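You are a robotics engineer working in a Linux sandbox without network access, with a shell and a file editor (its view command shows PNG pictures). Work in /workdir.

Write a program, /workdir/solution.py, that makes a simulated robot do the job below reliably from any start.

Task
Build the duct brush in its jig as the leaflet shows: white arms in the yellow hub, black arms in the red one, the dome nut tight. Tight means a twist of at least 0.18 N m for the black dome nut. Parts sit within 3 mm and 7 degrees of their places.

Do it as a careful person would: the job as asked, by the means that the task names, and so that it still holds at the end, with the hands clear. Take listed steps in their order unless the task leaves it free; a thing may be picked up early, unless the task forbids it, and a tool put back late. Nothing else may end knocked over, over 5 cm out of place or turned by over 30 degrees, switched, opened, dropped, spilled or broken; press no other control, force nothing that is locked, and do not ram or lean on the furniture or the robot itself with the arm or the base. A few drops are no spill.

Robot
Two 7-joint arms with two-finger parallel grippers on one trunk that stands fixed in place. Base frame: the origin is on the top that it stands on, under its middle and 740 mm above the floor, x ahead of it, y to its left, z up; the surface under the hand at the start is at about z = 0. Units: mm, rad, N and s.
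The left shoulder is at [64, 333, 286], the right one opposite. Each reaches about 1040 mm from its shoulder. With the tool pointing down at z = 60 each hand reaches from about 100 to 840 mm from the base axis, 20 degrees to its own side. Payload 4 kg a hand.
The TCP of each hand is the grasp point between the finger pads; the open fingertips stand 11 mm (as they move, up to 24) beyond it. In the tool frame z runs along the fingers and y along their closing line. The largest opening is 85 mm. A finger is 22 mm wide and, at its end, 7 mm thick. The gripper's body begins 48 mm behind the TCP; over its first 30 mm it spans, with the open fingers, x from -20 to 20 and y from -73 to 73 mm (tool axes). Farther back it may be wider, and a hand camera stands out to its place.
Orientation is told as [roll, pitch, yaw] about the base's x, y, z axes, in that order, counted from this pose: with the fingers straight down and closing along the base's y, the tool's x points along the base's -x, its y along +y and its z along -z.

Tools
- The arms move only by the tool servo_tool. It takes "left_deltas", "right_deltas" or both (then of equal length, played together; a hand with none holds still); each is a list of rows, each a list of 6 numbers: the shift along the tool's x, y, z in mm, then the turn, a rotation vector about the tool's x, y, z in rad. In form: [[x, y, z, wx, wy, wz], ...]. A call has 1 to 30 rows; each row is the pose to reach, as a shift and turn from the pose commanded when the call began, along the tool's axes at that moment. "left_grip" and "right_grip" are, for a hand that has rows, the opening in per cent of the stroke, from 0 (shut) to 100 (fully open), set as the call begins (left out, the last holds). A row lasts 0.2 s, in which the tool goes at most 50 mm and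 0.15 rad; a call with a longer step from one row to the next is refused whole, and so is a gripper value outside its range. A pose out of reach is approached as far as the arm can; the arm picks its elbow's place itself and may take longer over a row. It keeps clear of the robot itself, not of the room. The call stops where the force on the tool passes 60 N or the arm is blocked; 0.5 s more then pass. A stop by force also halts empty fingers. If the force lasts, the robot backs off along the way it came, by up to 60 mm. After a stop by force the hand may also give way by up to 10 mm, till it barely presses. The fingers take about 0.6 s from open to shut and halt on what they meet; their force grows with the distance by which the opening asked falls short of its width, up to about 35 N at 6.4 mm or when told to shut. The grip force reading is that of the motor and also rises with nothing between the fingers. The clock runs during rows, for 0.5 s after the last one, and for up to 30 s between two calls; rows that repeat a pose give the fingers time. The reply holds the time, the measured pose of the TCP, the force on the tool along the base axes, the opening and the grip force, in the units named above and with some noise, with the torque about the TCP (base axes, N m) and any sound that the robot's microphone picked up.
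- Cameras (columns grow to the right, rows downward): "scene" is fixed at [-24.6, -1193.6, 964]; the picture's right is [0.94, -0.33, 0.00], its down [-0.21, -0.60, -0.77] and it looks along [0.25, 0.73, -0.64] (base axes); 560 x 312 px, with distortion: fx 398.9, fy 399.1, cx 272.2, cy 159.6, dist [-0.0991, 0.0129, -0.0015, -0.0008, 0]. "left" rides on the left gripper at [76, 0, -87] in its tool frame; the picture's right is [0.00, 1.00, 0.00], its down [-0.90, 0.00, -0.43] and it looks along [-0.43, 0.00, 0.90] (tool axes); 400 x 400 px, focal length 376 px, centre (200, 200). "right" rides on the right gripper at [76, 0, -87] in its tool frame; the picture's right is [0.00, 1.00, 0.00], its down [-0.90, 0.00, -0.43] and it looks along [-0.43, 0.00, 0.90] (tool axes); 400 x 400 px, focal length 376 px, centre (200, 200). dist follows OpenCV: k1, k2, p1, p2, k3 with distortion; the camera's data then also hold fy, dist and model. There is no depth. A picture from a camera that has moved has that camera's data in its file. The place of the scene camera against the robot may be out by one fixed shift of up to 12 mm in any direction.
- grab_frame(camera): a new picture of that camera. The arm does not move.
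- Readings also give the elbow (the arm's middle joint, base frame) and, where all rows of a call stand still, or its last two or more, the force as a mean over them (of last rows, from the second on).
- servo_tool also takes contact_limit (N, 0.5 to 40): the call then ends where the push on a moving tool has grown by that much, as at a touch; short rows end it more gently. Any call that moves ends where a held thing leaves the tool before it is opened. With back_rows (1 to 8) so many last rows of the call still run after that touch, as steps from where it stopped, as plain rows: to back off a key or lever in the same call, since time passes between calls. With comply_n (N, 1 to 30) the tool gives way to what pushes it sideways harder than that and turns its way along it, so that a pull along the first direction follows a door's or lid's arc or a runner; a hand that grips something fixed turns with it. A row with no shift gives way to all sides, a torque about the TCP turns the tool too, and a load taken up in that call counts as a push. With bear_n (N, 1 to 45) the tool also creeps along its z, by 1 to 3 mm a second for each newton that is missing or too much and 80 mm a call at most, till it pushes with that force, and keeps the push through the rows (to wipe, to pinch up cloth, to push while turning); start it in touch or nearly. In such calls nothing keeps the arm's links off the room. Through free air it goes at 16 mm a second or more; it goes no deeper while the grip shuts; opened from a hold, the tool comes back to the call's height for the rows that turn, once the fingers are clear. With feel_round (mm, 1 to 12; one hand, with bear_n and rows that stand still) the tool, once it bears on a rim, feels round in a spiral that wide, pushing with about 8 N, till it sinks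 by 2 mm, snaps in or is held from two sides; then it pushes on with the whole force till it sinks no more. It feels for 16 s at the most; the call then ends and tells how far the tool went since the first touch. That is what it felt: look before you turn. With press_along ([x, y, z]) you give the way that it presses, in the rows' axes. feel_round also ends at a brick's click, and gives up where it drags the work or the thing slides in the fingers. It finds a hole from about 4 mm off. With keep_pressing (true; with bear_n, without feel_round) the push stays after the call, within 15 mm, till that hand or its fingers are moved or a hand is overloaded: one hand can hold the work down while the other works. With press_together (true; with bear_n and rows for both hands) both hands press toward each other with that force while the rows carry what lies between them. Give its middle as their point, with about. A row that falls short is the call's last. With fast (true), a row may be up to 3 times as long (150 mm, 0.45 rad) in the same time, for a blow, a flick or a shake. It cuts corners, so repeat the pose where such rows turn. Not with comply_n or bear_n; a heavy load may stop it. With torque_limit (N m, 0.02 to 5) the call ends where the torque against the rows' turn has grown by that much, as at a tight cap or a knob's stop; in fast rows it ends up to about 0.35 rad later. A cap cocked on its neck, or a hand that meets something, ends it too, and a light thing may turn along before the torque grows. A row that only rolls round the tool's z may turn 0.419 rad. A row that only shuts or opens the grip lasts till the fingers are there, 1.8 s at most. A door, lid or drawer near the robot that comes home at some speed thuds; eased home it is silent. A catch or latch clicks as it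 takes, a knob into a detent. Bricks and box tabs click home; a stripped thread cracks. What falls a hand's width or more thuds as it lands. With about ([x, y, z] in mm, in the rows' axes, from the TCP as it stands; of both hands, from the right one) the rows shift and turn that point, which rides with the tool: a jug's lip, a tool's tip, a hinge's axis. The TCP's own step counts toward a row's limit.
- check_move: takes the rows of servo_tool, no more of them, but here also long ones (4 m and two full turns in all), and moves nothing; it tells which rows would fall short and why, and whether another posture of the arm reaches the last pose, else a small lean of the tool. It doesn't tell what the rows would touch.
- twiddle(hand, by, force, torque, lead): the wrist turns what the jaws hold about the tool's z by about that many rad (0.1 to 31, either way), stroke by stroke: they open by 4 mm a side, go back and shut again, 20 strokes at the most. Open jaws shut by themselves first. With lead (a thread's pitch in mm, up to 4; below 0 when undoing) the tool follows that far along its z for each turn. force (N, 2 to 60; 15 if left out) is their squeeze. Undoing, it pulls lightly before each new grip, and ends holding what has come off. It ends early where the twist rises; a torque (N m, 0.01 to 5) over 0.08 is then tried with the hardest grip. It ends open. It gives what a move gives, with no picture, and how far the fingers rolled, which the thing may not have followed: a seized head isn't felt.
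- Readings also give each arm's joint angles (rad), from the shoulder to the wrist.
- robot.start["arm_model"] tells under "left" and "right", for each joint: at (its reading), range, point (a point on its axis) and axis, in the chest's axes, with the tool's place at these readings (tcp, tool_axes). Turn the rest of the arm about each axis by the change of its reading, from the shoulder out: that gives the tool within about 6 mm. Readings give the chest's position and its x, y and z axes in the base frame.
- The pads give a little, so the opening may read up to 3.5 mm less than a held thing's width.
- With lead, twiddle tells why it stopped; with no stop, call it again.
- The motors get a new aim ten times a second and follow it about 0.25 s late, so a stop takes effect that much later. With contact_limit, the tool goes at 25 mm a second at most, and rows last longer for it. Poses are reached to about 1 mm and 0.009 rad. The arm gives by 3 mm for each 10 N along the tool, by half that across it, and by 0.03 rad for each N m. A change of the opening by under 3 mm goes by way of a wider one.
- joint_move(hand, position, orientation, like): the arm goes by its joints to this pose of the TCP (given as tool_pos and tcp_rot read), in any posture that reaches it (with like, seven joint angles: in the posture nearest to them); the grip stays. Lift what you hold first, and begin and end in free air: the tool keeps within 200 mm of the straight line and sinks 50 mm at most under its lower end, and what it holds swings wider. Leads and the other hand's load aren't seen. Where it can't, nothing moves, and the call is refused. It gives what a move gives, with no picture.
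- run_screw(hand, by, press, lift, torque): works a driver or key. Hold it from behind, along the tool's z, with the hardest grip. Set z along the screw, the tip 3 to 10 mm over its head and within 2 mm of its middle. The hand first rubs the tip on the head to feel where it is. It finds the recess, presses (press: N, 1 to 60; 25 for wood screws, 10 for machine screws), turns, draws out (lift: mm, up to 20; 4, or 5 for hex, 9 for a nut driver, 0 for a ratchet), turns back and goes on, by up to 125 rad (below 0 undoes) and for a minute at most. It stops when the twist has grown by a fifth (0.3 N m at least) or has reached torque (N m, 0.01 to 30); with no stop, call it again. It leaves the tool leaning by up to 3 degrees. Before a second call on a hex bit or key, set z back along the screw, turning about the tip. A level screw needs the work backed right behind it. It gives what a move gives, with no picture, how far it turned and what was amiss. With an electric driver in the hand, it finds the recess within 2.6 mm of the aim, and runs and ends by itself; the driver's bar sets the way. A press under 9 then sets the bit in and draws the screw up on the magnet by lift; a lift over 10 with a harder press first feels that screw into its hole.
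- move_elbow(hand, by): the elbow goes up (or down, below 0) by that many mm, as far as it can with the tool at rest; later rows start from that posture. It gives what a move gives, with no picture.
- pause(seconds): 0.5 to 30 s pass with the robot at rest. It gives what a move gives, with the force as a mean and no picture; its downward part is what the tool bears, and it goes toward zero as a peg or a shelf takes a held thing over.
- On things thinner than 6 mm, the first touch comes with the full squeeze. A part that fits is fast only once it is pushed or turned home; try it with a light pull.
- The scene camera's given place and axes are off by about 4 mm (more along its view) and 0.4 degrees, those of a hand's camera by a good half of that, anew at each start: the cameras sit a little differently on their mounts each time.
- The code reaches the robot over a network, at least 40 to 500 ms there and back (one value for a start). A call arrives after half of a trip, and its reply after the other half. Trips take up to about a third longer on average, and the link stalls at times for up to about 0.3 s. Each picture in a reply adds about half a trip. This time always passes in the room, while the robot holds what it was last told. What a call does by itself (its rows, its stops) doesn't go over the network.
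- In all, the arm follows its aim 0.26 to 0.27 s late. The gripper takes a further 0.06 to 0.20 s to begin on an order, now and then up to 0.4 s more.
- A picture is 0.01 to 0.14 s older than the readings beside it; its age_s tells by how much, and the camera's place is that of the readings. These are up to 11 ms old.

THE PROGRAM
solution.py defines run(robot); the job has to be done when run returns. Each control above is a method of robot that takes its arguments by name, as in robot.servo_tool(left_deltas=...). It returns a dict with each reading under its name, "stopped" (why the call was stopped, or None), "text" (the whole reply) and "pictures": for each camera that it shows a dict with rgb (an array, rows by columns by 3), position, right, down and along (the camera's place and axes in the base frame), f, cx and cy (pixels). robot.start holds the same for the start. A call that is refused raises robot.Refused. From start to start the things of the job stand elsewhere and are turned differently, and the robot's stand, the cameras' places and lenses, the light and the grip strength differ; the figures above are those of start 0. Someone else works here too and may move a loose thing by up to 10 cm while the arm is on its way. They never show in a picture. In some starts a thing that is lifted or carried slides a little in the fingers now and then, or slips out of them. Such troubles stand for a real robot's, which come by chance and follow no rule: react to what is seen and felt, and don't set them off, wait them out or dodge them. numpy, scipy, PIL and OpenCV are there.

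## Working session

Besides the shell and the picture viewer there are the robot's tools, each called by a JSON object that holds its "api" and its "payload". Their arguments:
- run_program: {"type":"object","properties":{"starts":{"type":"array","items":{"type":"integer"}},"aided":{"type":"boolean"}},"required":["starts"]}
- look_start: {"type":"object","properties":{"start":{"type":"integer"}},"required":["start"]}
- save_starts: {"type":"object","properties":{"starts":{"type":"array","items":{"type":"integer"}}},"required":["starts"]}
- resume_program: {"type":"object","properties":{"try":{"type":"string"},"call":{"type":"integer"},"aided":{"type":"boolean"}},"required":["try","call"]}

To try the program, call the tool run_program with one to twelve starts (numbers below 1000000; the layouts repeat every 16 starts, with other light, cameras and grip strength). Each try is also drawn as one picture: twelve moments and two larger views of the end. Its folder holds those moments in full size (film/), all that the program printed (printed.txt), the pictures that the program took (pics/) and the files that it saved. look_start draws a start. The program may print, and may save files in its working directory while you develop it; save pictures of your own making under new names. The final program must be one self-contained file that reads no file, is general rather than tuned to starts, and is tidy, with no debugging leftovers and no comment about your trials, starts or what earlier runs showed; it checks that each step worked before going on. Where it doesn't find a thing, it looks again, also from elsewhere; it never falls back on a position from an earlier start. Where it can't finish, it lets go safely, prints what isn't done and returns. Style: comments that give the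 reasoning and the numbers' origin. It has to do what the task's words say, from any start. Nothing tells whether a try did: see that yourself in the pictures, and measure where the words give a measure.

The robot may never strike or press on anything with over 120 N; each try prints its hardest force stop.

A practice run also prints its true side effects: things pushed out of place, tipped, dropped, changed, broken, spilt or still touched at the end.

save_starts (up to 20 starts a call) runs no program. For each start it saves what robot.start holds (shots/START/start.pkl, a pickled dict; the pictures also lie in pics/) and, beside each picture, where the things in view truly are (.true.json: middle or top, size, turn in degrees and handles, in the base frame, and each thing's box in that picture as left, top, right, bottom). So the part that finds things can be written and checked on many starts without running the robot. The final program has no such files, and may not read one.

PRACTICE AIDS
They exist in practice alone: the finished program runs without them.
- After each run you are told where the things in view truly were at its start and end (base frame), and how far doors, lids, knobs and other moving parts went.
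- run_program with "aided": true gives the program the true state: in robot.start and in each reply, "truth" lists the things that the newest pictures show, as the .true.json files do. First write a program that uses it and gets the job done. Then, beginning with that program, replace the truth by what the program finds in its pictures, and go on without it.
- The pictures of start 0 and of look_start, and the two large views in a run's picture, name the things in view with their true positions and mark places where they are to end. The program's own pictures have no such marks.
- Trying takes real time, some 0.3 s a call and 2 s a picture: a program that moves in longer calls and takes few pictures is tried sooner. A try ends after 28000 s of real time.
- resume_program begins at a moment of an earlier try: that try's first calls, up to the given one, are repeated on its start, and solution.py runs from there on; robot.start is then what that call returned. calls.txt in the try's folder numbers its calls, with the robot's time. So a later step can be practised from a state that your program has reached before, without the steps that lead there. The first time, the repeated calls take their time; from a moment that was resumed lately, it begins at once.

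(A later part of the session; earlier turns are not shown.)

```bash
cd /workdir && cat src/p4.py && sed -n 1,200p src/p5.py
```

```text
# ---------------------------------------------------------------- keeping clear

# Room to keep, sideways and above: for a grasp in a tight place, for an easy one, and on the way.
TIGHT, EASY, WIDE = (2, 1), (8, 1), (15, 12)
ELBOW_RADIUS, WRIST_RADIUS = 66., 58.


def skin(piece):
    """Points all over an eight-cornered piece, 6 mm apart on small ones."""
    points = piece.reshape(2, 2, 2, 3)
    for axis in range(3):
        a, b = np.take(points, [0], axis), np.take(points, [-1], axis)
        steps = np.linspace(0, 1, min(int(norm(b - a).max() / 6) + 2, 8))
        points = np.concatenate([a + (b - a) * s for s in steps], axis)
    inner = np.zeros(points.shape[:3], bool)
    inner[1:-1, 1:-1, 1:-1] = True
    return points[~inner]


@cache
def gripper(*openings):
    """Points on the gripper, in the tool's frame, with the fingers at each of these openings."""
    return np.vstack([skin(piece) for piece in BODY_PIECES + sum((finger_pieces(w) for w in openings), [])])


class Room:
    """What a hand has to keep clear of: the walls, and one height for each spot of the table."""

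    def __init__(self, bench, pieces):
        self.grid, self.walls, self.height = bench.grid, bench.walls, bench.height.copy()
        for piece in pieces:
            under = self.grid.footprint(piece)
            self.height[under] = np.maximum(self.height[under], piece[:, 2].max())
        self.widened = {}
        self.least_slack = 0.05

    def tops(self, side):
        """The greatest height within this distance of each spot."""
        if side not in self.widened:
            size = 2 * round(side / self.grid.cell) + 1
            self.widened[side] = cv2.dilate(self.height, cv2.getStructuringElement(cv2.MORPH_ELLIPSE, (size, size)))
        return self.widened[side]

    def inside(self, points, side):
        front, right, left = self.walls
        return points[:, 0].max() < front - side and right + side < points[:, 1].min() and points[:, 1].max() < left - side

    def clear(self, points, margin):
        side, above = margin
        return self.inside(points, side) and (points[:, 2] > self.grid.at(self.tops(side), points) + above).all()

    def admits(self, hand, T, shape, margin):
        """Whether the arm can take this pose with this shape, given in the tool's frame."""
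        if hand.slack(T) < self.least_slack:
            return False
        # The arm's links stay above all things but the walls.
        elbow, wrist, _ = hand.chain(hand.joints(T))
        return (self.inside(elbow[None], ELBOW_RADIUS + 14) and self.inside(wrist[None], WRIST_RADIUS + margin[0] / 2)
                and self.clear(apply(T, shape), margin))

    def passes(self, hand, poses, shape, margin):
        for A, B in zip(poses, poses[1:]):
            far, angle = gap(A, B)
            n = int((far + 100 * angle) / 20) + 1
            if not all(self.admits(hand, between(A, B, (i + 1) / n), shape, margin) for i in range(n)):
                return False
        return True

    def route(self, hand, goal, shape, inward):
        """The lowest way to a pose, or None: straight up, so far towards the table's middle, across, and back down."""
        start = hand.aim
        self.least_slack = np.clip(hand.slack(start) - 0.05, -0.5, 0.05)      # it may have to get away from a stop
        for level in np.arange(min(start[2, 3], goal[2, 3]), 700, 25):
            above = [shift(z=max(0, level - T[2, 3])) @ T for T in (start, goal)]
            ways = [np.array([380, 0]) - T[:2, 3] for T in above]
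            inner = [shift(*way * min(1, inward / (norm(way) + 1))) @ T for way, T in zip(ways, above)]
            if not all(self.admits(hand, T, shape, WIDE) for T in inner):
                continue
            across = hand.path(*inner)
            if self.passes(hand, [inner[0], *across], shape, WIDE) and all(
                    self.passes(hand, ends, shape, (0, WIDE[1])) for ends in zip(above, inner)):
                # The arm follows late; a pose given twice keeps it from cutting that corner.
                return [above[0], inner[0], *across, above[1], above[1], goal]
        return None

    def viewpoints(self, hand, targets, distances, slants):
        """The poses from which the camera has all these points in free sight, aimed at their middle."""
        poses = []
        for distance, slant, k in product(distances, slants, range(12)):
            T = aiming(np.mean(targets, 0), distance, k * PI / 6, slant)
            sight = np.concatenate([np.linspace(target, apply(T, CAMERA), 30)[4:] for target in targets])
            if T[0, 3] > 100 and hand.slack(T) > 0.15 and self.admits(hand, T, gripper(85), WIDE) and self.clear(sight, TIGHT):
                poses.append(T)
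        return poses


UPRIGHT_SLANT = np.arcsin(-GAZE[0])     # the camera's slant when the fingers point straight down


def aiming(target, distance, azimuth, slant):
    """The tool's pose for a look at a point, towards the azimuth and slanted from the vertical."""
    return shift(*target) @ turn(z=azimuth) @ turn(y=UPRIGHT_SLANT - slant) @ DOWN @ shift(*-CAMERA - distance * GAZE)


# ---------------------------------------------------------------- grasps

class Grasp:
    """A way to hold a part. A plain one is fit to build the part in; any other only gets it out of an awkward place."""

    def __init__(self, tips, width, plain, cost):
        self.pose = tips @ DOWN @ shift(z=-fingertip(width))       # the tool in the part's frame
        self.width, self.plain, self.cost = width, plain, cost


# The width to grip, the height of the fingertips, and how often the grip repeats round the part. Arbor and
# hubs are held on their flats; the fingertips stay 2 to 3 mm above the pockets, the plates and the disc.
GRIPS = dict(jig=(41, 24, 12), arbor=(12, 60, 6), yellow=(24, 18.5, 6), red=(24, 18.5, 6),
             white=(12, 14.5, 2), black=(12, 14.5, 2), disc=(26, 7, 12), nut=(31.4, 4, 12))


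@cache
def grasps(kind):
    width, tips, count = GRIPS[kind]
    spins = [turn(z=2 * PI * k / count + (PI / 6 if count == 6 else 0)) for k in range(count)]
    found = [Grasp(shift(z=tips) @ spin, width, True, 0.) for spin in spins]
    if kind == 'arbor':     # a slanted hand holds it lower down, near its centre of mass
        found += [Grasp(shift(z=46) @ spin @ turn(y=pitch) @ shift(z=-4), width, True, 1.5 + abs(pitch))
                  for spin, pitch in product(spins, (-0.8, -0.55, -0.3, 0.3, 0.55, 0.8))]
        return found + [Grasp(shift(z=42) @ spin @ turn(y=pitch) @ shift(z=-7), width, False, 1.)
                        for spin, pitch in product(spins, (-PI / 2, PI / 2))]
    # A finger is 22 mm wide: slanted, its corner reaches lower than its middle.
    found += [Grasp(shift(z=tips + 11 * np.sin(abs(pitch))) @ spin @ turn(y=pitch), width, False, abs(pitch))
              for spin, pitch in product(spins, (-0.8, -0.55, -0.3, 0.3, 0.55, 0.8))]
    if kind in ARMS:        # by the bristles, from any side; best by their middle, and square to the wire
        for (x, pitch), k, spin, past in product([*product((36, 60, 76), (-0.5, 0, 0.5)), (70, 0.85), (76, 1.4)],
                                                 range(24), spins, (7, 3)):
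            tips = shift(x, 0, 18) @ turn(x=k * PI / 12) @ turn(y=pitch) @ spin @ shift(z=-past)
            found.append(Grasp(tips, 24., False, 1.7 + abs(pitch) - past / 10 + abs(x - 60) / 30))
        found += [Grasp(shift(z=12) @ turn(y=pitch) @ spin @ shift(z=-2), width, False, 2.5)      # by the block's back or foot
                  for pitch, spin in product((-1.2, -1.7, -2.2, -2.7, PI), spins)]
    if kind == 'nut':       # by its skirt, from the side or from below
        pitches = [side * (PI / 2 + k * 0.3) for side, k in product((1, -1), range(-2, 5))] + [PI]
        found += [Grasp(shift(z=9) @ spin @ turn(y=pitch) @ shift(z=-9 if pitch == PI else -7), width, False, 1.)
                  for spin, pitch in product(spins, pitches)]
    return found


def side_by_side(first, second):
    """Whether a second hand can reach in and take this grasp while the first one holds."""
    holder = cKDTree(apply(first.pose, gripper(first.width, first.width + 16)))
    taker = gripper(second.width, second.width + 18)
    return all(holder.query(apply(second.pose @ shift(z=-back), taker))[0].min() > 4 for back in (0, 15, 30))


# ---------------------------------------------------------------- moving about

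# Joint angles that keep an idle arm high above the table and out of the other one's way.
PARKED = np.array([0.1, 0.05, 0, 0.8, 0, 1.8, 0])
OPEN = 85.


class Workplace:
    """The two hands, what is known of the table, and moves that keep clear of it all."""

    def __init__(self, robot):
        self.link = Link(robot)
        self.hands = [Hand(self.link, name) for name in ('left', 'right')]
        self.bench = Bench([hand.shoulder for hand in self.hands])
        self.loose, self.built = [], []

    def other(self, hand):
        return self.hands[hand is self.hands[0]]

    def room(self, without=(), extra=()):
        return Room(self.bench, [piece for part in self.loose + self.built if part not in without
                                 for piece in part.solids()] + list(extra))

    def steer(self, hand, goal, opening=None, then=()):
        """Takes a hand to a pose from which it can go on through the poses then; returns False if there is no way."""
        other = self.other(hand)
        extra = [] if other.parked else BODY_PIECES + finger_pieces(other.width)
        if other.part:
            extra = extra + Part(other.part.kind, other.hold).solids()
        room = self.room(extra=[apply(other.pose, piece) for piece in extra])
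        shape = gripper(round(hand.width), round(opening or hand.width))
        if hand.part:
            shape = np.vstack([shape, Part(hand.part.kind, hand.hold).bulk()])
        for inward in (0, 60, 150):
            route = room.route(hand, goal, shape, inward)
            # Within 300 mm of the line between the shoulders the arm may meet the trunk or the other arm.
            if route and (min(T[0, 3] for T in route) > 300 or hand.can_follow(route + list(then))):
                hand.parked = False
                hand.trail.append([hand.aim, *route])
                if opening and opening > hand.width + 3 and gap(hand.aim, route[0])[0] > 1:
                    hand.go(route[0])       # the fingers open only once they are clear
                self.drive(hand, route, then, opening if opening and abs(opening - hand.width) > 3 else None)
                return True
        return False

    def drive(self, hand, route, then=(), opening=None):
        """Follows a route. The elbow wanders sideways as the tool moves; it is set back before it comes near a wall."""
        room, least, most = Room(self.bench, []), 1, len(route) - 2      # only between these is the hand in free air
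        while route:
            elbows = hand.elbows([*route, *then])
            far, safe = ([*(room.inside(elbow[None], ELBOW_RADIUS + spare) for elbow in elbows), False].index(False)
                         for spare in (50, 9))
            if 4 < far < most:      # a long forecast can be 20 mm out, so it is renewed in good time
                hand.go(*route[:far], grip=opening)
                route, least, most = route[far:], 0, most - far
                continue
            count = len(route) if safe == len(elbows) else np.clip(safe - 1, least, most)
            hand.go(*route[:count], grip=opening)
            route, least, most = route[count:], 2, len(route) - count
            if route:       # with the upper arm upright, a joint move on the spot changes nothing
                hand.swing(route[0] if len(route) > 1 else hand.aim)

    def park(self, hand):
        """Takes a hand out of the way: by a new route, else back the way it came, else straight up and by the joints."""
        if hand.parked:
            return
        home = hand.chain(PARKED)[2]
        with suppress(Trouble):
            while not self.steer(hand, home) and hand.trail:
                self.drive(hand, hand.trail.pop()[::-1])
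        if gap(hand.aim, home)[0] > 15 or hand.askew:
            hand.move(shift(z=max(0, 340 - hand.aim[2, 3])) @ hand.aim, step=15, contact_limit=10)
            if hand.pose[2, 3] < 210:       # a joint move may sink by 50 mm
                raise Trouble(f'the {hand.name} hand has no clear way up')
            hand.swing(shift(x=30) @ home)
        hand.parked, hand.trail = True, []

    def gets_to(self, hand, goal, opening=None, then=()):
        if not self.other(hand).part:
            self.park(self.other(hand))
        return self.steer(hand, goal, opening, then)

    def travel(self, hand, goal, opening=None, then=()):
        if not self.gets_to(hand, goal, opening, then):
            raise Trouble(f'the {hand.name} hand has no clear way')

    def straighten(self, hand):
        """Sets the elbow back before its wander uses up the room that the other joints have to their stops."""
        if hand.askew:
            hand.swing(hand.aim)
        if hand.askew:
            self.park(hand)

    def get_ready(self):
        """Takes both arms from their first postures to the parked one."""
        for hand in self.hands:
            hand.move(shift(z=max(0, 340 - hand.aim[2, 3])) @ hand.aim, grip=OPEN)
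        for hand in self.hands[::-1]:
            hand.swing(hand.chain(PARKED)[2])
            hand.parked = True


# ---------------------------------------------------------------- looking

# The leaflet's steps.
ORDER = ['arbor', 'yellow', *['white'] * 6, 'red', *['black'] * 6, 'disc', 'nut']
ENDS = dict(arbor=[[0, 0, 8], [0, 0, 106]], **{kind: [[0, 0, 20], [80, 0, 20]] for kind in ARMS})
FOUND = 0.42        # the least support of a part that is really there
SURE = 0.65         # with more, it also lies the way it was measured


def apart(T, views, angle):
    """Whether at this pose of the tool the camera looks in another direction than in all these views."""
    return all(view.pose[:3, 2] @ T[:3, :3] @ GAZE < np.cos(angle) for view in views)


class Watcher(Workplace):
    """Finds the parts and follows the work with the hand cameras."""

    def snap(self, hand):
        return View(*hand.shot(), hand.cast, hand.mount)

    def overview(self):
        """Pictures of the whole table from 480 mm, as (hand, shot): rows of two, outward as far as the table goes."""
        shots = []
        for hand in sorted(self.hands, key=lambda hand: hand.parked):
            rows, mine = [110., 330.], []
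            while rows:
                y = rows.pop(0)
                for x, slant in ((230, 0.3), (520, 0.))[::1 if len(mine) % 4 else -1]:
                    self.travel(hand, aiming((x, hand.side * y, 0), 480 / np.cos(slant), PI, slant), OPEN)
                    mine.append(hand.shot())
                if not rows:
                    if hand.mount is None:
                        hand.cast = colour_cast([shot[0] for shot in mine])
                    views = [View(*shot, hand.cast, hand.mount) for shot in mine]
                    edge = table_edges(self.bench.grid, views)[2 if hand.side > 0 else 1] * hand.side
                    if edge > y + 200:
                        rows.append(min(y + 220, edge - 130))
                        if hand.side > 0:
                            self.bench.walls[2] = max(self.bench.walls[2], edge)
            shots += [(hand, shot) for shot in mine]
        return shots

    def first_survey(self):
        shots = self.overview()
        views = [View(*shot, hand.cast, None) for hand, shot in shots]
        self.bench.learn(views)
        self.list_parts(views)
        if not self.built:
            raise Trouble('the jig is not to be seen')
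        for hand in sorted(self.hands, key=lambda hand: hand.parked):
            self.calibrate(hand)
        for view, (hand, _) in zip(views, shots):
            view.place(hand.mount)
        self.bench.learn(views)
        self.list_parts(views)

    def survey(self):
        self.list_parts([View(*shot, hand.cast, hand.mount) for hand, shot in self.overview()])
        # What does not lie on the table as parts do may lie on the work or under it, or stand on end somewhere.
        left = ORDER[len(self.built) - 1:]
        spots = [shift(x, y) for y, x in product((0, 280, -280, 560, -560), (230, 470)) if self.bench.grid.at(self.bench.open, [x, y])]
        for kind in dict.fromkeys(left):
            for spot, least in [(spot, FOUND) for spot in [self.top.pose, *spots]] + [(self.top.pose, 0)]:
                if sum(part.kind == kind for part in self.loose) < left.count(kind) and self.hunt(part := Part(kind, spot), least):
                    self.loose.append(part)

    def list_parts(self, views):
        left = (['jig'] + ORDER)[len(self.built):]
        found = self.bench.search(views, {kind: left.count(kind) for kind in NAMES}, [], self.built)
        self.built += [part for part in found if part.kind == 'jig']
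        self.loose = [part for part in found if part.kind != 'jig']

    def calibrate(self, hand):
        """Finds how the camera sits on its mount: only the right way do views of the jig's socket agree.

        They are taken from all round, near and far, and show the socket in different parts of the picture.
        """
        room, jig = self.room(), self.built[0]
        hand.mount, views = None, []
        for k, distance in enumerate((330, 170, 170, 170, 330, 170, 170, 170, 330)):
            target = shift(*jig.pose[:2, 3], 42) @ turn(z=2.7 * k) @ shift(x=0.25 * distance)
            poses = room.viewpoints(hand, [target[:3, 3]], (distance,), (0.3,))
            if poses and self.gets_to(hand, min(poses, key=lambda T: abs(hand.joints(T)[6] - 0.55 * (k - 4))), OPEN):
                views.append(self.snap(hand))
        seen = self.bench.search(views, {'jig': 1}, [], [], jig.middle)
        if len(views) < 6 or not seen:
            raise Trouble(f'the {hand.name} camera did not get round the jig')
        seen, mount, lines = seen[0], [shift()], outlines(jig)
        seen = fit(seen, views, ON_TABLE * NO_SPIN, (26, 16, 8, 4), lines=lines[:3], mount=mount)
        seen = fit(best_spin(seen, views, lines[3:]), views, ON_TABLE, (5, 3, 2, 1.5), lines=lines[3:], mount=mount)
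        if seen.support < 0.7:
            raise Trouble(f"the {hand.name} camera's views of the jig do not agree")
        hand.mount, jig.pose = mount[0], seen.pose
        self.straighten(hand)

    def look(self, hand, targets, near, distance=190, slants=(0.1, UPRIGHT_SLANT, 0.7), earlier=()):
```

```bash
cd /workdir && sed -n 200,400p src/p5.py && cat src/p6.py
```

```text
    def look(self, hand, targets, near, distance=190, slants=(0.1, UPRIGHT_SLANT, 0.7), earlier=()):
        """Two views of these points, as close as may be to the pose near; or none.

        They are 0.55 rad or more apart from each other and from the earlier ones.
        """
        room, q, views = self.room(), hand.joints(near), []
        wider = (distance, distance + 70), (-0.2, 0.1, 0.3, 0.6, 0.85)
        for hand, choice in ((hand, ((distance,), slants)), (hand, wider), (self.other(hand), wider)):
            for T in sorted(room.viewpoints(hand, targets, *choice), key=lambda T: norm(hand.joints(T) - q)):
                if apart(T, [*earlier, *views], 0.55) and self.gets_to(hand, T, OPEN):
                    views.append(self.snap(hand))
                    if len(views) == 2:
                        return views
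        return []

    def overlook(self, hand, point):
        """A list with one view from high above, which shows 200 mm all round the point."""
        for slant in (0., 0.25, 0.5):
            poses = self.room().viewpoints(hand, [point + 100 * UP], (320,), (slant,))
            for T in sorted(poses, key=lambda T: norm(hand.joints(T) - hand.joints(hand.aim))):
                if self.gets_to(hand, T, OPEN):
                    return [self.snap(hand)]
        return []

    def locate(self, part, looker):
        """Measures a loose part from close by, following it if it was moved; looker gives the hand and its next pose."""
        last_seen = part.pose
        # After three grasps that came to nothing, it does not lie as these views suggest.
        for _ in range(4 if len(part.tried) < 3 else 0):
            hand, near = looker(part)
            targets = apply(part.pose, ENDS[part.kind]) if part.kind in ENDS else [part.middle]
            # The standing arbor's flats and the nut's dome show best from the side.
            sideways = part.kind == 'nut' or part.kind == 'arbor' and part.upright and not part.astray
            views = self.look(hand, targets, near, **dict(slants=(0.7,)) if sideways else {})
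            if not views:
                break
            wanted = ({part.kind: 1}, [other for other in self.loose if other is not part], self.built, part.middle)
            # The search is for parts on the table; one left on the work is measured where it was last seen.
            seen = ([part] if self.on_work(part) else
                    self.bench.search(views, *wanted) or self.bench.search(views + self.overlook(hand, part.middle), *wanted))
            if not seen:
                break
            centred = norm(seen[0].middle[:2] - part.middle[:2]) < 30
            measured = measure(seen[0], views) if centred else seen[0]
            if centred and measured.support < SURE:
                measured = measure(seen[0], views + self.look(hand, targets, near, earlier=views))
            # The arbor's outlines are so few and short that they find some edges even at a wrong pose.
            found = measured.support > FOUND + 0.1 * (part.kind == 'arbor')
            part.pose = (measured if found else seen[0]).pose
            if found:
                part.astray = False
                return
            if seen[0] is part:
                break
        part.pose = last_seen
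        if not self.hunt(part):
            self.loose.remove(part)
            self.bench.trust[norm(self.bench.grid.xy - last_seen[:2, 3]) < 30] *= 0.8
            raise Trouble(f'the {NAMES[part.kind]} is not where it was')

    def hunt(self, part, least=FOUND):
        """Looks from all sides for a part that may lie on or under other things. Returns whether it was found."""
        around, best = part.middle, None
        for _ in range(3):
            room, views = Room(self.bench, []), []
            for hand, slant in product(sorted(self.hands, key=lambda hand: hand.parked), (0.7, 0.4, 0.1)):
                poses = room.viewpoints(hand, [[*around[:2], 60]], (340,), (slant,))
                for T in sorted(poses, key=lambda T: hand.joints(T)[6]):
                    if apart(T, views, 0.5) and self.gets_to(hand, T, OPEN):
                        views.append(self.snap(hand))
            self.follow_blow(views)
            seen = spot_astray(part.kind, views, around, [other for other in self.loose + self.built if other is not part], self.bench)
            if seen and seen.support >= least:
                best, least = seen, seen.support
            if seen is None or seen.support > SURE or norm(seen.middle[:2] - around[:2]) < 110:
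                break
            around = seen.middle        # it lies at the views' edge
        if best:
            part.pose, part.astray = best.pose, True
        return best is not None

    @property
    def top(self):
        """The topmost plate of the work."""
        return [part for part in self.built if part.kind in ('jig', 'disc', *HUBS)][-1]

    def on_work(self, part):
        return part.pose[2, 3] > 18 and norm(part.middle[:2] - self.top.middle[:2]) < BRUSH_RADIUS

    def top_outlines(self):
        """What can hide the top plate, and its outlines, with the arms' blocks in place of the filled pockets."""
        top = self.top
        places = [inv(top.pose) @ arm.pose for arm in self.built[self.built.index(top):] if arm.kind in ARMS]
        pieces = [apply(T, piece) for T in places for piece in (BLOCK, BRISTLES)]
        lines = [(corners, name, sharp, covers + pieces) for corners, name, sharp, covers in outlines(top)
                 if all(norm(corners.mean(0)[:2] - T[:2, 3]) > 10 for T in places)]
        lines += [(apply(T, block_face(UP)), 'white', True, [apply(T, BRISTLES)]) for T in places]
        return [piece for part in self.built if part.kind in ('arbor', 'nut') for piece in part.solids()], lines

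    def follow(self, views, before=()):
        """Moves the work to where the views show its top plate; the jig is loose, and gives way to a push."""
        top, (covers, lines) = self.top, self.top_outlines()
        seen = fit(top, views, [10, 10, 1e-3, 1e-4, 1e-4, 0.05 if top.kind in HUBS else 1e-4], (12, 6, 3, 2, 1.5),
                   covers + list(before), lines)
        if seen.support < FOUND:
            return False
        self.carry_work(seen.pose)
        return True

    def follow_blow(self, views):
        """Follows the work after something may have fallen on it and turned it; the bristles show that best."""
        top, arms = self.top, [arm for arm in self.built if arm.kind in ARMS][-6:]
        if self.follow(views) and arms:
            lines = [(apply(inv(top.pose) @ arm.pose, BRISTLES), arm.kind + ' fuzz', False, []) for arm in arms]
            self.carry_work(best_spin(top, views, lines).pose)
            self.follow(views)

    def look_at_work(self, hand):
        return self.look(hand, [apply(self.top.pose, [0, 0, 30])], hand.aim, 220, (0.15, UPRIGHT_SLANT))

    def find_work(self, hand):
        """Finds the work anew, in case it was moved."""
        top = self.top
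        for _ in range(3):
            views = self.overlook(hand, top.middle)
            grid = Grid(top.middle[:2] - 200, top.middle[:2] + 200, 1.5)
            maps, _ = grid.mosaic(views, MOSAIC_MAPS, top.pose[2, 3] + 12)
            for seen in find(grid, maps, {top.kind: 1}, top.middle):
                self.carry_work(shift(*seen.pose[:2, 3] - top.pose[:2, 3]) @ top.pose)
            views = self.look_at_work(hand)
            seen = measure(top, views, *self.top_outlines())
            if seen.support > FOUND:
                spin = wrap(heading(seen.pose) - heading(top.pose), PI / 3)
                if top.kind == 'jig' and len(self.built) > 1:       # the arbor hides the socket, and shows the turn
                    spin = wrap(heading(measure(self.built[1], views).pose) - heading(self.built[1].pose), PI / 3)
                return self.carry_work(shift(*seen.pose[:2, 3] - top.pose[:2, 3]) @ top.pose @ turn(z=spin))
        raise Trouble('the work is not where it was')

    def carry_work(self, pose):
        """Notes that the work has moved as a whole, its top plate to this pose."""
        old = self.top.pose
        change = shift(*pose[:2, 3]) @ turn(z=heading(pose) - heading(old)) @ shift(*-old[:2, 3])
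        for part in self.built:
            part.pose = change @ part.pose

    @staticmethod
    def check_hold(hand, view):
        """Measures how the part sits in the fingers; the pads leave it free to slide and to pivot between them."""
        part = Part(hand.part.kind, view.tool @ hand.hold)
        pads = inv(hand.hold) @ shift(z=15)
        if part.kind in ARMS:
            # The block mirrors what lies around it, so any edge has to do, which is found from 2 mm off at most.
            lines = [(box((-7.8, 7.8), (-5.6, 5.6), (0.3, 23.7)), None, True, [BRISTLES])]
            fits = [fit(Part(part.kind, part.pose @ shift(x=x)), [view], [2, 0.3, 1, 0.005, 0.01, 0.005], (4, 4, 2, 1.5),
                        lines=lines, pivot=pads) for x in (0, -3.5, 3.5)]
            seen = max(fits, key=lambda seen: seen.support + 0.3 * (seen is fits[0]))
        else:
            play = [4, 0.5, 2, 0.01, 0.04 if part.kind == 'arbor' else 0.1, 0.04 if part.kind in HUBS else 0.006]
            seen = fit(part, [view], play, (14, 8, 4, 2, 1.5), pivot=pads)
        if seen.support < (0.3 if part.kind in ARMS else FOUND):
            raise Trouble(f'the {NAMES[part.kind]} does not sit in the fingers as it should')
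        hand.hold = inv(view.tool) @ seen.pose


# ---------------------------------------------------------------- handling parts

PITCH = 1.25        # of the arbor's M8 thread
TORQUE = 0.3        # N m; well over the 0.18 asked for, as the reading is only good to about 0.03


def run_up(kind):
    """How far back along the fingers a grasp begins: enough to have them above the part."""
    return 70. if kind == 'arbor' else 45.


def from_above(hold):
    return hold[2, 2] < -0.6


class Handler(Watcher):
    """Picks parts up, passes them from hand to hand, and puts them down."""

    def picks(self, part, room, plain):
        """The plain or the other ways to pick a part up, best first, as (hand, grasp, opening)."""
        options = []
        for hand, grasp in product(self.hands, grasps(part.kind)):
            T = part.pose @ grasp.pose
            # A stretched arm must still be able to lift the part over its neighbours.
            if grasp.plain != plain or T[2, 2] > -0.6 or min(hand.slack(T), hand.slack(shift(z=70) @ T)) < 0.1:
                continue
            steps = [T @ shift(z=-s * run_up(part.kind)) for s in (0, 0.3, 0.6, 1)]
            for cost, spare, margin in ((0, 18, EASY), (0.7, 18, TIGHT), (1.5, 9, TIGHT)):
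                shape = gripper(grasp.width, grasp.width + spare)
                if all(room.admits(hand, step, shape, margin) for step in steps):
                    cost += (grasp.cost + 3 * (1 + T[2, 2]) + 2 * max(0, 0.5 - hand.slack(T)) + 0.2 * hand.parked
                             + 0.04 * abs(hand.joints(T)[6]) + abs(T[1, 3] - hand.shoulder[1]) / 1000
                             + 1.5 * part.tried.count((hand, grasp)))
                    options.append((cost, hand, grasp, grasp.width + spare))
                    break
        return [option[1:] for option in sorted(options, key=lambda option: option[0])]

    def looker(self, part):
        """The hand that is likely to pick a part up, and its pose for that."""
        room = self.room([part])
        for hand, grasp, _ in self.picks(part, room, True) or self.picks(part, room, False):
            return hand, part.pose @ grasp.pose
        hand = min(self.hands, key=lambda hand: abs(norm(hand.shoulder[:2] - part.middle[:2]) - 400))
        return hand, hand.chain(PARKED)[2]

    @staticmethod
    def close_on(hand, T, part, grasp):
        """Goes gently to the grasp's pose and shuts the fingers."""
        back = hand.aim
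        if not hand.move(T, step=5, contact_limit=5) and gap(hand.pose, T)[0] > 1.6:
            hand.move(T @ inv(hand.pose) @ hand.aim, contact_limit=5)
        trouble = f'the fingers met something {gap(hand.pose, T)[0]:.0f} mm short of the {NAMES[part.kind]}'
        if gap(hand.pose, T)[0] < 3.5:
            opening = hand.width
            hand.grip(0)
            # The pads give by up to 3.5 mm; a hexagon caught on its corners is up to 3.7 mm wider.
            if abs(hand.width - grasp.width) < 4.5:
                miss = inv(hand.pose) @ T
                hand.part, hand.grasp, hand.hold = part, grasp, shift(miss[0, 3], 0, miss[2, 3]) @ inv(grasp.pose)
                hand.trail = []
                return
            trouble = f'the fingers shut to {hand.width:.0f} mm on the {NAMES[part.kind]}'
            hand.grip(opening)
        hand.move(back, step=15)
        raise Trouble(trouble)

    def reach_for(self, part, hand, grasp, opening):
        """Takes hold of a part where it lies, after a last look from just above it; False if the arm cannot get there."""
        T = part.pose @ grasp.pose
        part.tried.append((hand, grasp))
        if not self.gets_to(hand, T @ shift(z=-run_up(part.kind)), opening, [T]):
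            return False
        if not part.astray:
            seen = fit(part, [self.snap(hand)], [4, 4, 0.2, 1e-3, 1e-3, 0.02], (8, 4, 2, 1.5), pivot=upright_pivot(part))
            if seen.support < FOUND or norm(seen.middle - part.middle) > 5:
                raise Trouble(f'the {NAMES[part.kind]} no longer lies under the hand')
            part.pose = seen.pose
        self.close_on(hand, part.pose @ grasp.pose, part, grasp)
        return True

    def pick(self, part, hand, grasp, opening):
        if not self.reach_for(part, hand, grasp, opening):
            return False
        # A nut that did not run down is still on its thread. Undoing ends with the jaws shut once it is free.
        if part.kind == 'nut' and norm(part.middle[:2] - self.top.middle[:2]) < 8:
            for _ in range(5):
                self.twiddle(hand, -1)
                if hand.width < grasp.width + 3:
                    break
            else:
                self.let_go(hand)
                raise Trouble('the nut does not come off again')
        self.loose.remove(part)
        hand.go(shift(z=25) @ hand.aim, step=7)
        self.still_held(hand)
        return True

    def twiddle(self, hand, way):
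        """Up to 20 strokes of turning the nut on (way 1) or off (way -1). Returns why they ended early."""
        reply = self.link.call('twiddle', hand=hand.name, by=25 * way, lead=PITCH * way, force=15, torque=TORQUE)
        hand.aim = hand.pose
        return reply['stopped'] or ''

    @staticmethod
    def holds(hand):
        return hand.part is not None and hand.width > hand.grasp.width - 5

    def still_held(self, hand):
        if not self.holds(hand):
            raise Trouble(f'the {NAMES[hand.part.kind]} has slipped out of the fingers')

    @staticmethod
    def let_go(hand, spare=16, back=30):
        """Opens the fingers, backs off, and returns the part at the pose in which it was left."""
        part, hand.part, hand.trail = hand.part, None, []
        part.pose = hand.pose @ hand.hold
        hand.grip(hand.grasp.width + spare)
        hand.move(hand.aim @ shift(z=-back), step=10)
        return part

    def meeting(self, giver, first, second, part):
        """The lowest pose in free air at which the giver can offer the part to the other hand, or None."""
        taker = self.other(giver)
        room = self.room([part])
        shapes = [np.vstack([gripper(grasp.width + 18), Part(part.kind, inv(grasp.pose)).bulk()]) for grasp in (first, second)]
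        # Each hand points across from its own side, so that the two arms stay apart.
        turns = []
        for tilt, swing, k in product((0.8, 1.2, PI / 2), (0, -0.4, 0.4), range(12)):
            A = turn(z=swing) @ turn(x=-giver.side * tilt) @ turn(z=k * PI / 6) @ DOWN
            B = A @ inv(first.pose) @ second.pose
            if B[1, 2] * giver.side > 0.5 and B[2, 2] < 0.05:
                turns.append((A, B))
        for z in (110, 170, 230, 290):
            options = []
            for x, y, poses in product((320, 400), (-200, -100, 0, 100, 200), turns):
                poses = [shift(x, y, z) @ T for T in poses]
                slack = min(hand.slack(T) for hand, T in zip((giver, taker), poses))
                if slack > 0.15 and all(room.admits(hand, T @ shift(z=-back), shape, WIDE) for back in (0, 70)
                                        for hand, T, shape in zip((giver, taker), poses, shapes)):
                    options.append((slack, poses[0]))
            if options:
                return max(options, key=lambda option: option[0])[1]
        return None

    def check_offer(self, giver):
        """Measures with both cameras how the part hangs in the giver's fingers; held off its middle, it may have swung."""
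        views, pads = [self.snap(hand) for hand in self.hands], inv(giver.hold) @ shift(z=15)
        fingers = [apply(giver.pose, piece) for piece in finger_pieces(giver.width)]
        fits = [fit(Part(giver.part.kind, giver.pose @ giver.hold @ pads @ turn(y=swing) @ inv(pads)), views,
                    [5, 1, 5, 0.03, 0.12, 0.05], covers=fingers, pivot=pads) for swing in (0, -0.25, 0.25, -0.5, 0.5)]
        seen = max(fits, key=lambda seen: seen.support + 0.1 * (seen is fits[0]))
        if seen.support > FOUND:
            giver.hold = inv(giver.pose) @ seen.pose

    def hand_over(self, giver, pose, second):
        taker, part = self.other(giver), giver.part
        self.travel(giver, pose, then=[pose @ shift(z=-70)])
        T = giver.pose @ giver.hold @ second.pose
        self.travel(taker, T @ shift(z=-70), second.width + 18, [T])
        self.still_held(giver)
        self.check_offer(giver)
        T = giver.pose @ giver.hold @ second.pose
        taker.move(T @ shift(z=-45), step=5, contact_limit=5)
        self.close_on(taker, T, part, second)
        self.let_go(giver, back=70)
        self.still_held(taker)
        self.park(giver)

    def take(self, part, suits):
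        """Gets a part into a hand with a grasp that suits, if need be by way of the other hand. Returns that hand."""
        room, picks = self.room([part]), []
        for plain in (True, False):
            picks += self.picks(part, room, plain)
            for hand, grasp, opening in picks:
                if grasp.plain == plain and suits(hand, grasp) and self.pick(part, hand, grasp, opening):
                    return hand
        for (hand, first, opening), second in product([] if part.astray else picks, grasps(part.kind)):
            if (second.cost == 0 and first.pose[:3, 2] @ second.pose[:3, 2] < 0.4 and side_by_side(first, second)
                    and suits(self.other(hand), second) and (pose := self.meeting(hand, first, second, part)) is not None
                    and self.pick(part, hand, first, opening)):
                self.hand_over(hand, pose, second)
                return self.other(hand)
        return None

    def brush(self):
        """The room that the finished brush will take."""
        return apply(self.built[0].pose, ring(BRUSH_RADIUS, BRUSH_TOP))

    def free_spot(self, hand, part, hold, near):
        """The tool's pose for putting a part on a flat, open spot close to the pose near, or None.

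        Held from above, the part is stood up; else it is laid down as it hangs from a hand that points down.
        Stood there, it can be picked up with a plain grasp, even once the brush is finished.
        """
        # The flat disc hardly shows among the heights, so all parts are taken to be taller.
        others = [piece + 20 * UP for other in self.loose if other is not part for piece in other.solids()]
        room, grid = self.room([part], [self.brush(), *others]), self.bench.grid
        centred = shift(*-Part(part.kind, shift()).middle[:2])
        rest = Part(part.kind, shift() if from_above(hold) else turn(z=-heading(DOWN @ hold)) @ DOWN @ hold)
        rest = shift(*-rest.middle[:2], -rest.bulk()[:, 2].min()) @ rest.pose
        ground = ndimage.binary_erosion(self.bench.open, iterations=14) & (grid.xy[..., 0] > 170)
        spots = grid.xy[::10, ::10][(ground & (room.tops(34) < 10))[::10, ::10]]
        ways = [(norm(xy - near[:2, 3]) + 30 * abs(wrap(k * PI / 6 - heading(near))), xy, k)
                for xy, k in product(spots, range(12))]
        for _, xy, k in sorted(ways, key=lambda way: way[0]):
            level = grid.at(room.height, xy)
            spot = shift(*xy, level) @ turn(z=k * PI / 6)
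            there, T = Part(part.kind, spot @ centred), spot @ rest @ inv(hold)
            if hand.slack(T) < 0.25:
                continue
            under = Part(part.kind, spot @ rest).bulk()
            if (grid.at(ground, under).all() and grid.at(room.tops(30), under).max() < level + 10
                    and grid.at(room.height, under).min() == level == grid.at(room.tops(6), under).max()
                    and room.admits(hand, shift(z=4) @ T, gripper(round(GRIPS[part.kind][0]), 45), (8, 0))
                    and all(any(taker.slack(there.pose @ grasp.pose) > 0.25 and grasp.pose[0, 0] * way > 0
                                for taker, grasp, _ in self.picks(there, room, True)) for way in (1, -1))):
                return T
        return None

    def put_down(self, hand):
        """Puts the held part on a free spot."""
        part = hand.part
        T = self.free_spot(hand, part, hand.hold, hand.pose @ hand.hold)
        if T is None:
            raise Trouble(f'there is no free spot for the {NAMES[part.kind]}')
        self.travel(hand, shift(z=25) @ T)
        self.still_held(hand)
        hand.move(shift(z=-12) @ T, step=4, contact_limit=4)
        self.loose.append(self.let_go(hand, back=run_up(part.kind)))
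        part.tried.clear()

    def set_aside(self, part):
        """Stands a part on a free spot, or at least lays it there."""
        for stand in (True, False):
            hand = self.take(part, lambda hand, grasp: from_above(inv(grasp.pose)) == stand
                             and self.free_spot(hand, part, inv(grasp.pose), part.pose) is not None)
            if hand:
                return self.put_down(hand)
        part.astray = True
        raise Trouble(f'no hand can get at the {NAMES[part.kind]}')
```

```bash
cd /workdir && cat src/p7.py
```

```text
# ---------------------------------------------------------------- building

# For each part on the axis: what it rests on, and how far its foot lies above that one's foot.
RESTS = dict(arbor=('jig', 20), yellow=('arbor', 27), red=('yellow', 28), disc=('red', 28), nut=('arbor', 100))
HUB_OF = dict(white='yellow', black='red')
# How far above its place each part first meets the work: the socket's rim, the arbor's tip or the pocket's rim.
ENTRY = dict(arbor=22, yellow=88, red=60, disc=32, nut=15, white=12, black=12)
THREAD = 7.2        # the nut meets the thread this far above its place
HOVER = 150.        # a part's foot at this height clears the arbor's tip by 15 mm
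TRIES, SETBACKS = 12, 40


class Builder(Handler):
    def __init__(self, robot):
        super().__init__(robot)
        self.listed = 0                 # so many loose parts should be known; with fewer, one has been lost sight of
        self.work_in_doubt = False
        self.setbacks = 0

    def find(self, kind):
        return next(part for part in self.built if part.kind == kind)

    def places(self, kind):
        """Where the next part of a kind may go, as (the part it rests on, its pose in that one's frame)."""
        if kind not in ARMS:
            below, rise = RESTS[kind]
            return [(self.find(below), shift(z=rise) @ turn(z=k * PI / 3)) for k in range(6)]
        hub = self.find(HUB_OF[kind])
        empty = [pocket for pocket in POCKETS[hub.kind]
                 if all(gap(hub.pose @ pocket, arm.pose)[0] > 15 for arm in self.built if arm.kind == kind)]
        # The pockets that point at loose parts are filled last, when most of those are gone.
        return [(hub, max(empty, key=lambda pocket: min(norm(apply(hub.pose @ pocket, [80, 0, 0])[:2] - part.middle[:2])
                                                        for part in self.loose)))]

    def best_place(self, hand, hold, places):
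        """Of these places the one that the hand reaches with most to spare, holding a part like this; or None."""
        room, shape, options = self.room(self.built), gripper(12, 40), []
        for place in places:
            T = place[0].pose @ place[1] @ inv(hold)
            poses = T, shift(z=110) @ T
            if all(room.admits(hand, pose, shape, EASY) for pose in poses):
                slack = min(hand.slack(pose) for pose in poses)
                options.append((min(slack, 0.7) - 0.03 * abs(hand.joints(T)[6]), slack, place))
        return max((option for option in options if option[1] > 0.15), key=lambda option: option[0], default=[None])[-1]

    def make_room(self, arm, place):
        """Sets aside the loose parts that would be hard to get at once an arm is in this place."""
        new = Part(arm.kind, place[0].pose @ place[1])
        for part in [part for part in self.loose if part is not arm]:
            distance = new.distance(part)
            if distance < 22 or distance < 80 and not self.picks(part, self.room([part], new.solids()), True):
                self.locate(part, self.looker)
                self.set_aside(part)

    def clear_corners(self):
        """Sets aside what lies so close to the basket that the hand has to lean over the jig to get it."""
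        for part in self.loose[:]:
            if part.middle[0] > self.top.middle[0] and norm(part.middle - self.top.middle) < 260 and not self.picks(
                    part, self.room([part]), True):
                self.locate(part, self.looker)
                self.set_aside(part)

    def free_the_jig(self):
        """Slides the jig, by as little as will do, to where the brush's bristles clear the basket."""
        jig, grid, bare = self.built[0], self.bench.grid, Room(self.bench, [])
        tall = ndimage.distance_transform_edt(bare.height < 40) * grid.cell
        bumps = ndimage.distance_transform_edt(bare.height < 1) * grid.cell
        if grid.at(tall, jig.middle) > BRUSH_RADIUS + 4:
            return
        spots = grid.xy[(tall > BRUSH_RADIUS + 8) & (bumps > min(70, grid.at(bumps, jig.middle) - 2))]
        way = shift(*spots[norm(spots - jig.middle[:2]).argmin()] - jig.middle[:2])
        swept = grid.footprint(np.vstack([jig.solids()[0], apply(way, jig.solids()[0])]), 10)
        for part in [part for part in self.loose if grid.at(swept, part.bulk()).any()]:
            self.locate(part, self.looker)
            self.set_aside(part)
        self.work_in_doubt = True
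        for hand, grasp, opening in self.picks(jig, self.room([jig]), True):
            # Its boss is a cone, which slips out of the fingers when lifted; so it is slid, with 5 to 10 N.
            if hand.slack(way @ jig.pose @ grasp.pose) > 0.1 and self.reach_for(jig, hand, grasp, opening):
                goal = way @ hand.pose
                for _ in range(4):      # the arm gives way, and stays some millimetres behind
                    hand.move(shift(*goal[:2, 3] - hand.pose[:2, 3]) @ hand.aim, step=4, contact_limit=20)
                    if norm(goal[:2, 3] - hand.pose[:2, 3]) < 2:
                        break
                self.let_go(hand)
                jig.pose = shift(*jig.pose[:2, 3]) @ turn(z=heading(jig.pose))
                self.find_work(hand)
                self.work_in_doubt = False
                break
        if grid.at(tall, jig.middle) < BRUSH_RADIUS + 4:
            raise Trouble('the jig stands too near the basket')

    def can_pick(self, part, without=()):
        room = self.room([part, *without])
        return bool(self.picks(part, room, True) or self.picks(part, room, False))

    def rescue(self, part):
        """Gets a stray part to where it lies free, first taking away what is in the way, be it of the work."""
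        hemmed_in = False
        for _ in ORDER:
            self.locate(part, self.looker)
            if self.can_pick(part):
                if not part.astray and not hemmed_in:
                    return
                self.set_aside(part)
                hemmed_in = False
                continue
            part.astray = hemmed_in = True
            near = [other for other in self.loose + self.built[1:] if other is not part and other.distance(part) < 70]
            # The work comes apart only from the top.
            others = [other for other in near if other in self.loose]
            if not self.can_pick(part, others):
                others += [other for other in self.built[1:] if other.kind == self.built[-1].kind]
            other = min(filter(self.can_pick, others), key=part.distance, default=None)
            if other is None or not self.can_pick(part, near):
                break
            if other in self.built:
                self.unbuild(other)
            else:
                self.locate(other, self.looker)
            self.set_aside(other)
        raise Trouble(f'no hand can get at the {NAMES[part.kind]}')

    def unbuild(self, part):
        self.built.remove(part)
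        self.loose.append(part)
        self.listed += 1
        part.astray = True

    def fetch(self, part, places):
        """Gets a part into a hand that can build it in, by way of a better spot if it lies awkwardly."""
        for _ in range(3):
            self.locate(part, self.looker)
            if part.astray:
                raise Trouble(f'the {NAMES[part.kind]} does not lie free')
            hand = self.take(part, lambda hand, grasp: grasp.plain and self.best_place(hand, inv(grasp.pose), places))
            if hand:
                return hand
            self.set_aside(part)
        raise Trouble(f'no hand can take the {NAMES[part.kind]} to its place')

    def line_up(self, hand, place):
        """Brings the held part over its place, measuring part and work in one picture. Returns the tool's final pose."""
        below, there = place
        raised = below.pose @ there
        raised = shift(z=(80 if hand.part.kind == 'arbor' else HOVER) - raised[2, 3]) @ raised @ inv(hand.hold)
        # The work shows above the held part when its axis lies 16 degrees above the picture's middle.
        eye, ray = apply(raised, CAMERA), (raised @ turn(y=np.radians(16)))[:3, :3] @ GAZE
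        miss = self.top.middle - (eye + ray * (self.top.middle[2] - eye[2]) / ray[2])
        self.travel(hand, shift(*miss) @ raised)
        self.still_held(hand)
        view = self.snap(hand)
        self.check_hold(hand, view)
        if not self.follow([view], Part(hand.part.kind, view.tool @ hand.hold).solids()):
            self.work_in_doubt = True
            raise Trouble('the work is not where it was')
        T = below.pose @ there @ inv(hand.hold)
        over, entry = shift(z=hand.aim[2, 3] - T[2, 3]) @ T, shift(z=ENTRY[hand.part.kind] + 9) @ T
        hand.go(over, over, entry, step=20)
        return T

    @staticmethod
    def press(hand, rows, **options):
        """Plays the rows while pressing straight down with 8 N."""
        hand.servo(rows, bear_n=8, press_along=(-hand.aim[2, :3]).tolist(), **options)

    def twist(self, hand):
        """Turns a hexagon to and fro, ever wider, under a light push, until it sinks into its mate."""
        level, angle = hand.pose[2, 3], 0.
        for end in np.radians([7, -7, 18, -18, 32, -32]):
            while abs(end - angle) > 1e-3:
                step = np.clip(end - angle, -0.13, 0.13)
                axis = shift(*(hand.pose @ hand.hold)[:3, 3])
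                self.press(hand, [axis @ turn(z=step * s) @ inv(axis) @ hand.aim for s in (0.25, 0.5, 0.75, 1)])
                angle += step
                if hand.pose[2, 3] < level - 3:
                    return

    def seat(self, hand, T):
        """Lowers the held part until it rests at the pose T, feeling its way where it sticks."""
        kind = hand.part.kind
        for attempt in range(6):
            touched = hand.move(shift(z=T[2, 3] - 5 - hand.aim[2, 3]) @ hand.aim, step=4, contact_limit=6)
            self.still_held(hand)
            short = hand.pose[2, 3] - T[2, 3]
            if not touched and short < -3:
                raise Trouble(f'the {NAMES[kind]} met nothing at its place')
            # Once it is halfway in, only its seat can stop it.
            if short < min(ENTRY[kind] / 2, 3.5 if kind == 'nut' else 9):
                return
            # A hub past the arbor's tip can only stick on the hexagon's corners.
            if kind in HUBS and short < ENTRY[kind] - 10 or kind == 'arbor' and short > 15 and attempt % 2:
                self.twist(hand)
            else:
                self.press(hand, [hand.aim] * 3, feel_round=4 + attempt)
            hand.move(shift(z=1.5) @ hand.aim)
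        raise Trouble(f'the {NAMES[kind]} sticks {short:.0f} mm above its place')

    def tighten(self, hand):
        """Runs the nut down, which takes about three calls, until the wrist feels the torque. Returns whether it did."""
        # A nut that sits askew in the fingers would be levered off the thread; so it is gripped anew, from straight above.
        if lean(hand.pose @ DOWN) > 0.05 or abs(inv(hand.hold)[:2, 3]).max() > 3:
            grasp, foot = grasps('nut')[0], (hand.pose @ hand.hold)[:3, 3]
            hand.grip(grasp.width + 10)
            hand.move(shift(*foot) @ turn(z=heading(hand.pose @ DOWN)) @ grasp.pose, step=3, contact_limit=5)
            hand.hold = inv(grasp.pose)
        level = hand.pose[2, 3]
        for _ in range(7):
            if 'torque asked for' in self.twiddle(hand, 1):
                return True
            if hand.pose[2, 3] > level + 1.5 or not self.holds(hand):
                break
        return False

    def inspect(self, hand, part, place, views=()):
        """Checks that a part sits in its place, in the views given or in new ones, and counts it as built. Returns the views."""
        kind, (below, there) = part.kind, place
        if kind in ARMS:        # the block's top shows its depth in the pocket to 0.7 mm; the bristles tell little
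            targets, lines, play = BLOCK[1::2], arm_outlines(kind, UP)[:1], [2, 2, 6, 0.01, 0.02, 0.03]
        else:
            there = shift(*there[:3, 3]) @ turn(z=heading(inv(below.pose) @ part.pose))
            targets, lines, play = [[0, 0, 30]], outlines(part), [3, 3, 6, 0.05, 0.05, 0.1]
        for sight in [None] * bool(views) + [(220, (0.15, UPRIGHT_SLANT)), (180, (0.3, 0.6))]:
            part.pose = below.pose @ there
            if sight:
                views = self.look(hand, apply(part.pose, targets), hand.aim, *sight)
            if kind not in (*HUBS, 'disc'):
                self.follow(views, part.solids())
            goal = below.pose @ there
            seen = fit(Part(kind, goal), views, play, (8, 4, 2, 1.5), [] if kind in ('arbor', 'nut') else self.built[1].solids(), lines)
            off, part.pose = seen.pose[:3, 3] - goal[:3, 3], seen.pose
            if seen.support > FOUND and abs(off[2]) < 2.2 and norm(off[:2]) < 5 and lean(seen.pose) < 0.1:
                # The disc has play on the arbor; the other parts show where the whole work is.
                part.pose, part.astray = shift(*off[:2] * (kind == 'disc')) @ goal, False
                self.loose.remove(part)
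                self.built.append(part)
                self.listed -= 1
                if kind in HUBS:
                    self.follow(views)
                return views
        raise Trouble(f'the {NAMES[kind]} does not sit in its place')

    def review_arms(self):
        """Checks the last six arms once more before a plate covers them."""
        hand = min(self.hands, key=lambda hand: hand.parked)
        views = self.look_at_work(hand)
        if not self.follow(views):
            self.find_work(hand)
        for arm in self.built[-6:]:
            self.unbuild(arm)
            views = self.inspect(hand, arm, (self.top, inv(self.top.pose) @ arm.pose), views)

    @property
    def to_do(self):
        return ORDER[max(0, len(self.built) - 1):]

    def add(self):
        """The leaflet's next step."""
        if not self.to_do:
            return
        if len(self.loose) < self.listed or not any(part.kind == self.to_do[0] for part in self.loose):
            self.survey()
            self.listed = len(self.loose)
        while strays := [part for part in self.loose if part.astray]:
            self.rescue(max(strays, key=lambda part: part.middle[2]))
        kind = self.to_do[0]
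        # Those nearest to the work go first, before the brush grows over them.
        part = min((part for part in self.loose if part.kind == kind), default=None,
                   key=lambda part: norm(part.middle[:2] - self.top.middle[:2]))
        if part is None:
            raise Trouble(f'no {NAMES[kind]} is to be seen')
        places = self.places(kind)
        if kind in ARMS:
            self.make_room(part, places[0])
        elif self.built[-1].kind in ARMS:
            self.review_arms()
        hand = self.fetch(part, places)
        place = self.best_place(hand, hand.hold, places) or places[0]
        T = shift(z=THREAD * (kind == 'nut')) @ self.line_up(hand, place)
        self.seat(hand, T)
        tight = kind != 'nut' or self.tighten(hand)
        self.loose.append(self.let_go(hand, spare=9))
        if gap(hand.aim, T)[1] > 0.2:       # turning may have left the wrist near its stop
            hand.move(shift(z=30) @ T)
        if not tight:
            raise Trouble('the nut does not get tight')
        self.inspect(hand, part, place)
        self.straighten(hand)

    def recover(self):
        """Gets both hands empty and parked, and the work found again."""
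        for hand in self.hands:
            if self.holds(hand):
                self.put_down(hand)
            elif hand.part:
                # It will have come to rest somewhere below the hand.
                part, hand.part = hand.part, None
                part.pose, part.astray = shift(*hand.pose[:2, 3]), True
                self.loose.append(part)
                hand.grip(hand.grasp.width + 9)
        for hand in self.hands:
            self.park(hand)
        if self.work_in_doubt:
            self.work_in_doubt = False
            self.find_work(min(self.hands, key=lambda hand: hand.parked))

    def persist(self, step):
        """Tries a step up to TRIES times, as long as the whole job has not had too many setbacks."""
        for attempt in range(min(TRIES, SETBACKS - self.setbacks)):
            try:
                if attempt:
                    self.recover()
                return step()
            except (Trouble, ValueError, cv2.error) as trouble:     # the latter two where pictures show nothing to go by
                self.setbacks += 1
                print(f'A step did not work: {trouble}.')
        raise Trouble('trying again did not help')

    def prepare(self):
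        self.persist(self.get_ready)
        self.persist(self.first_survey)
        self.listed = len(self.loose)
        self.persist(self.free_the_jig)
        self.persist(self.clear_corners)

    def build(self):
        self.prepare()
        while self.to_do:
            self.persist(self.add)

    def withdraw(self):
        """Leaves both hands empty and clear of the table."""
        for hand in self.hands:
            if self.holds(hand):
                try:
                    self.put_down(hand)
                except Trouble:     # with no way to a free spot, it is set on whatever lies below
                    hand.move(shift(z=-hand.aim[2, 3]) @ hand.aim, step=5, contact_limit=4)
                    self.loose.append(self.let_go(hand, back=70))
            hand.part = None
        for hand in self.hands:
            try:
                self.park(hand)
            except Trouble as trouble:
                print(f'The {hand.name} hand stays where it is: {trouble}.')


def run(robot):
    builder = Builder(robot)
    try:
        builder.build()
        print('The brush is built and its nut is tight.')
    except Trouble as trouble:
        print(f'Not done, as {trouble}: ' + ', '.join(NAMES[kind] for kind in builder.to_do))
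    builder.withdraw()
```

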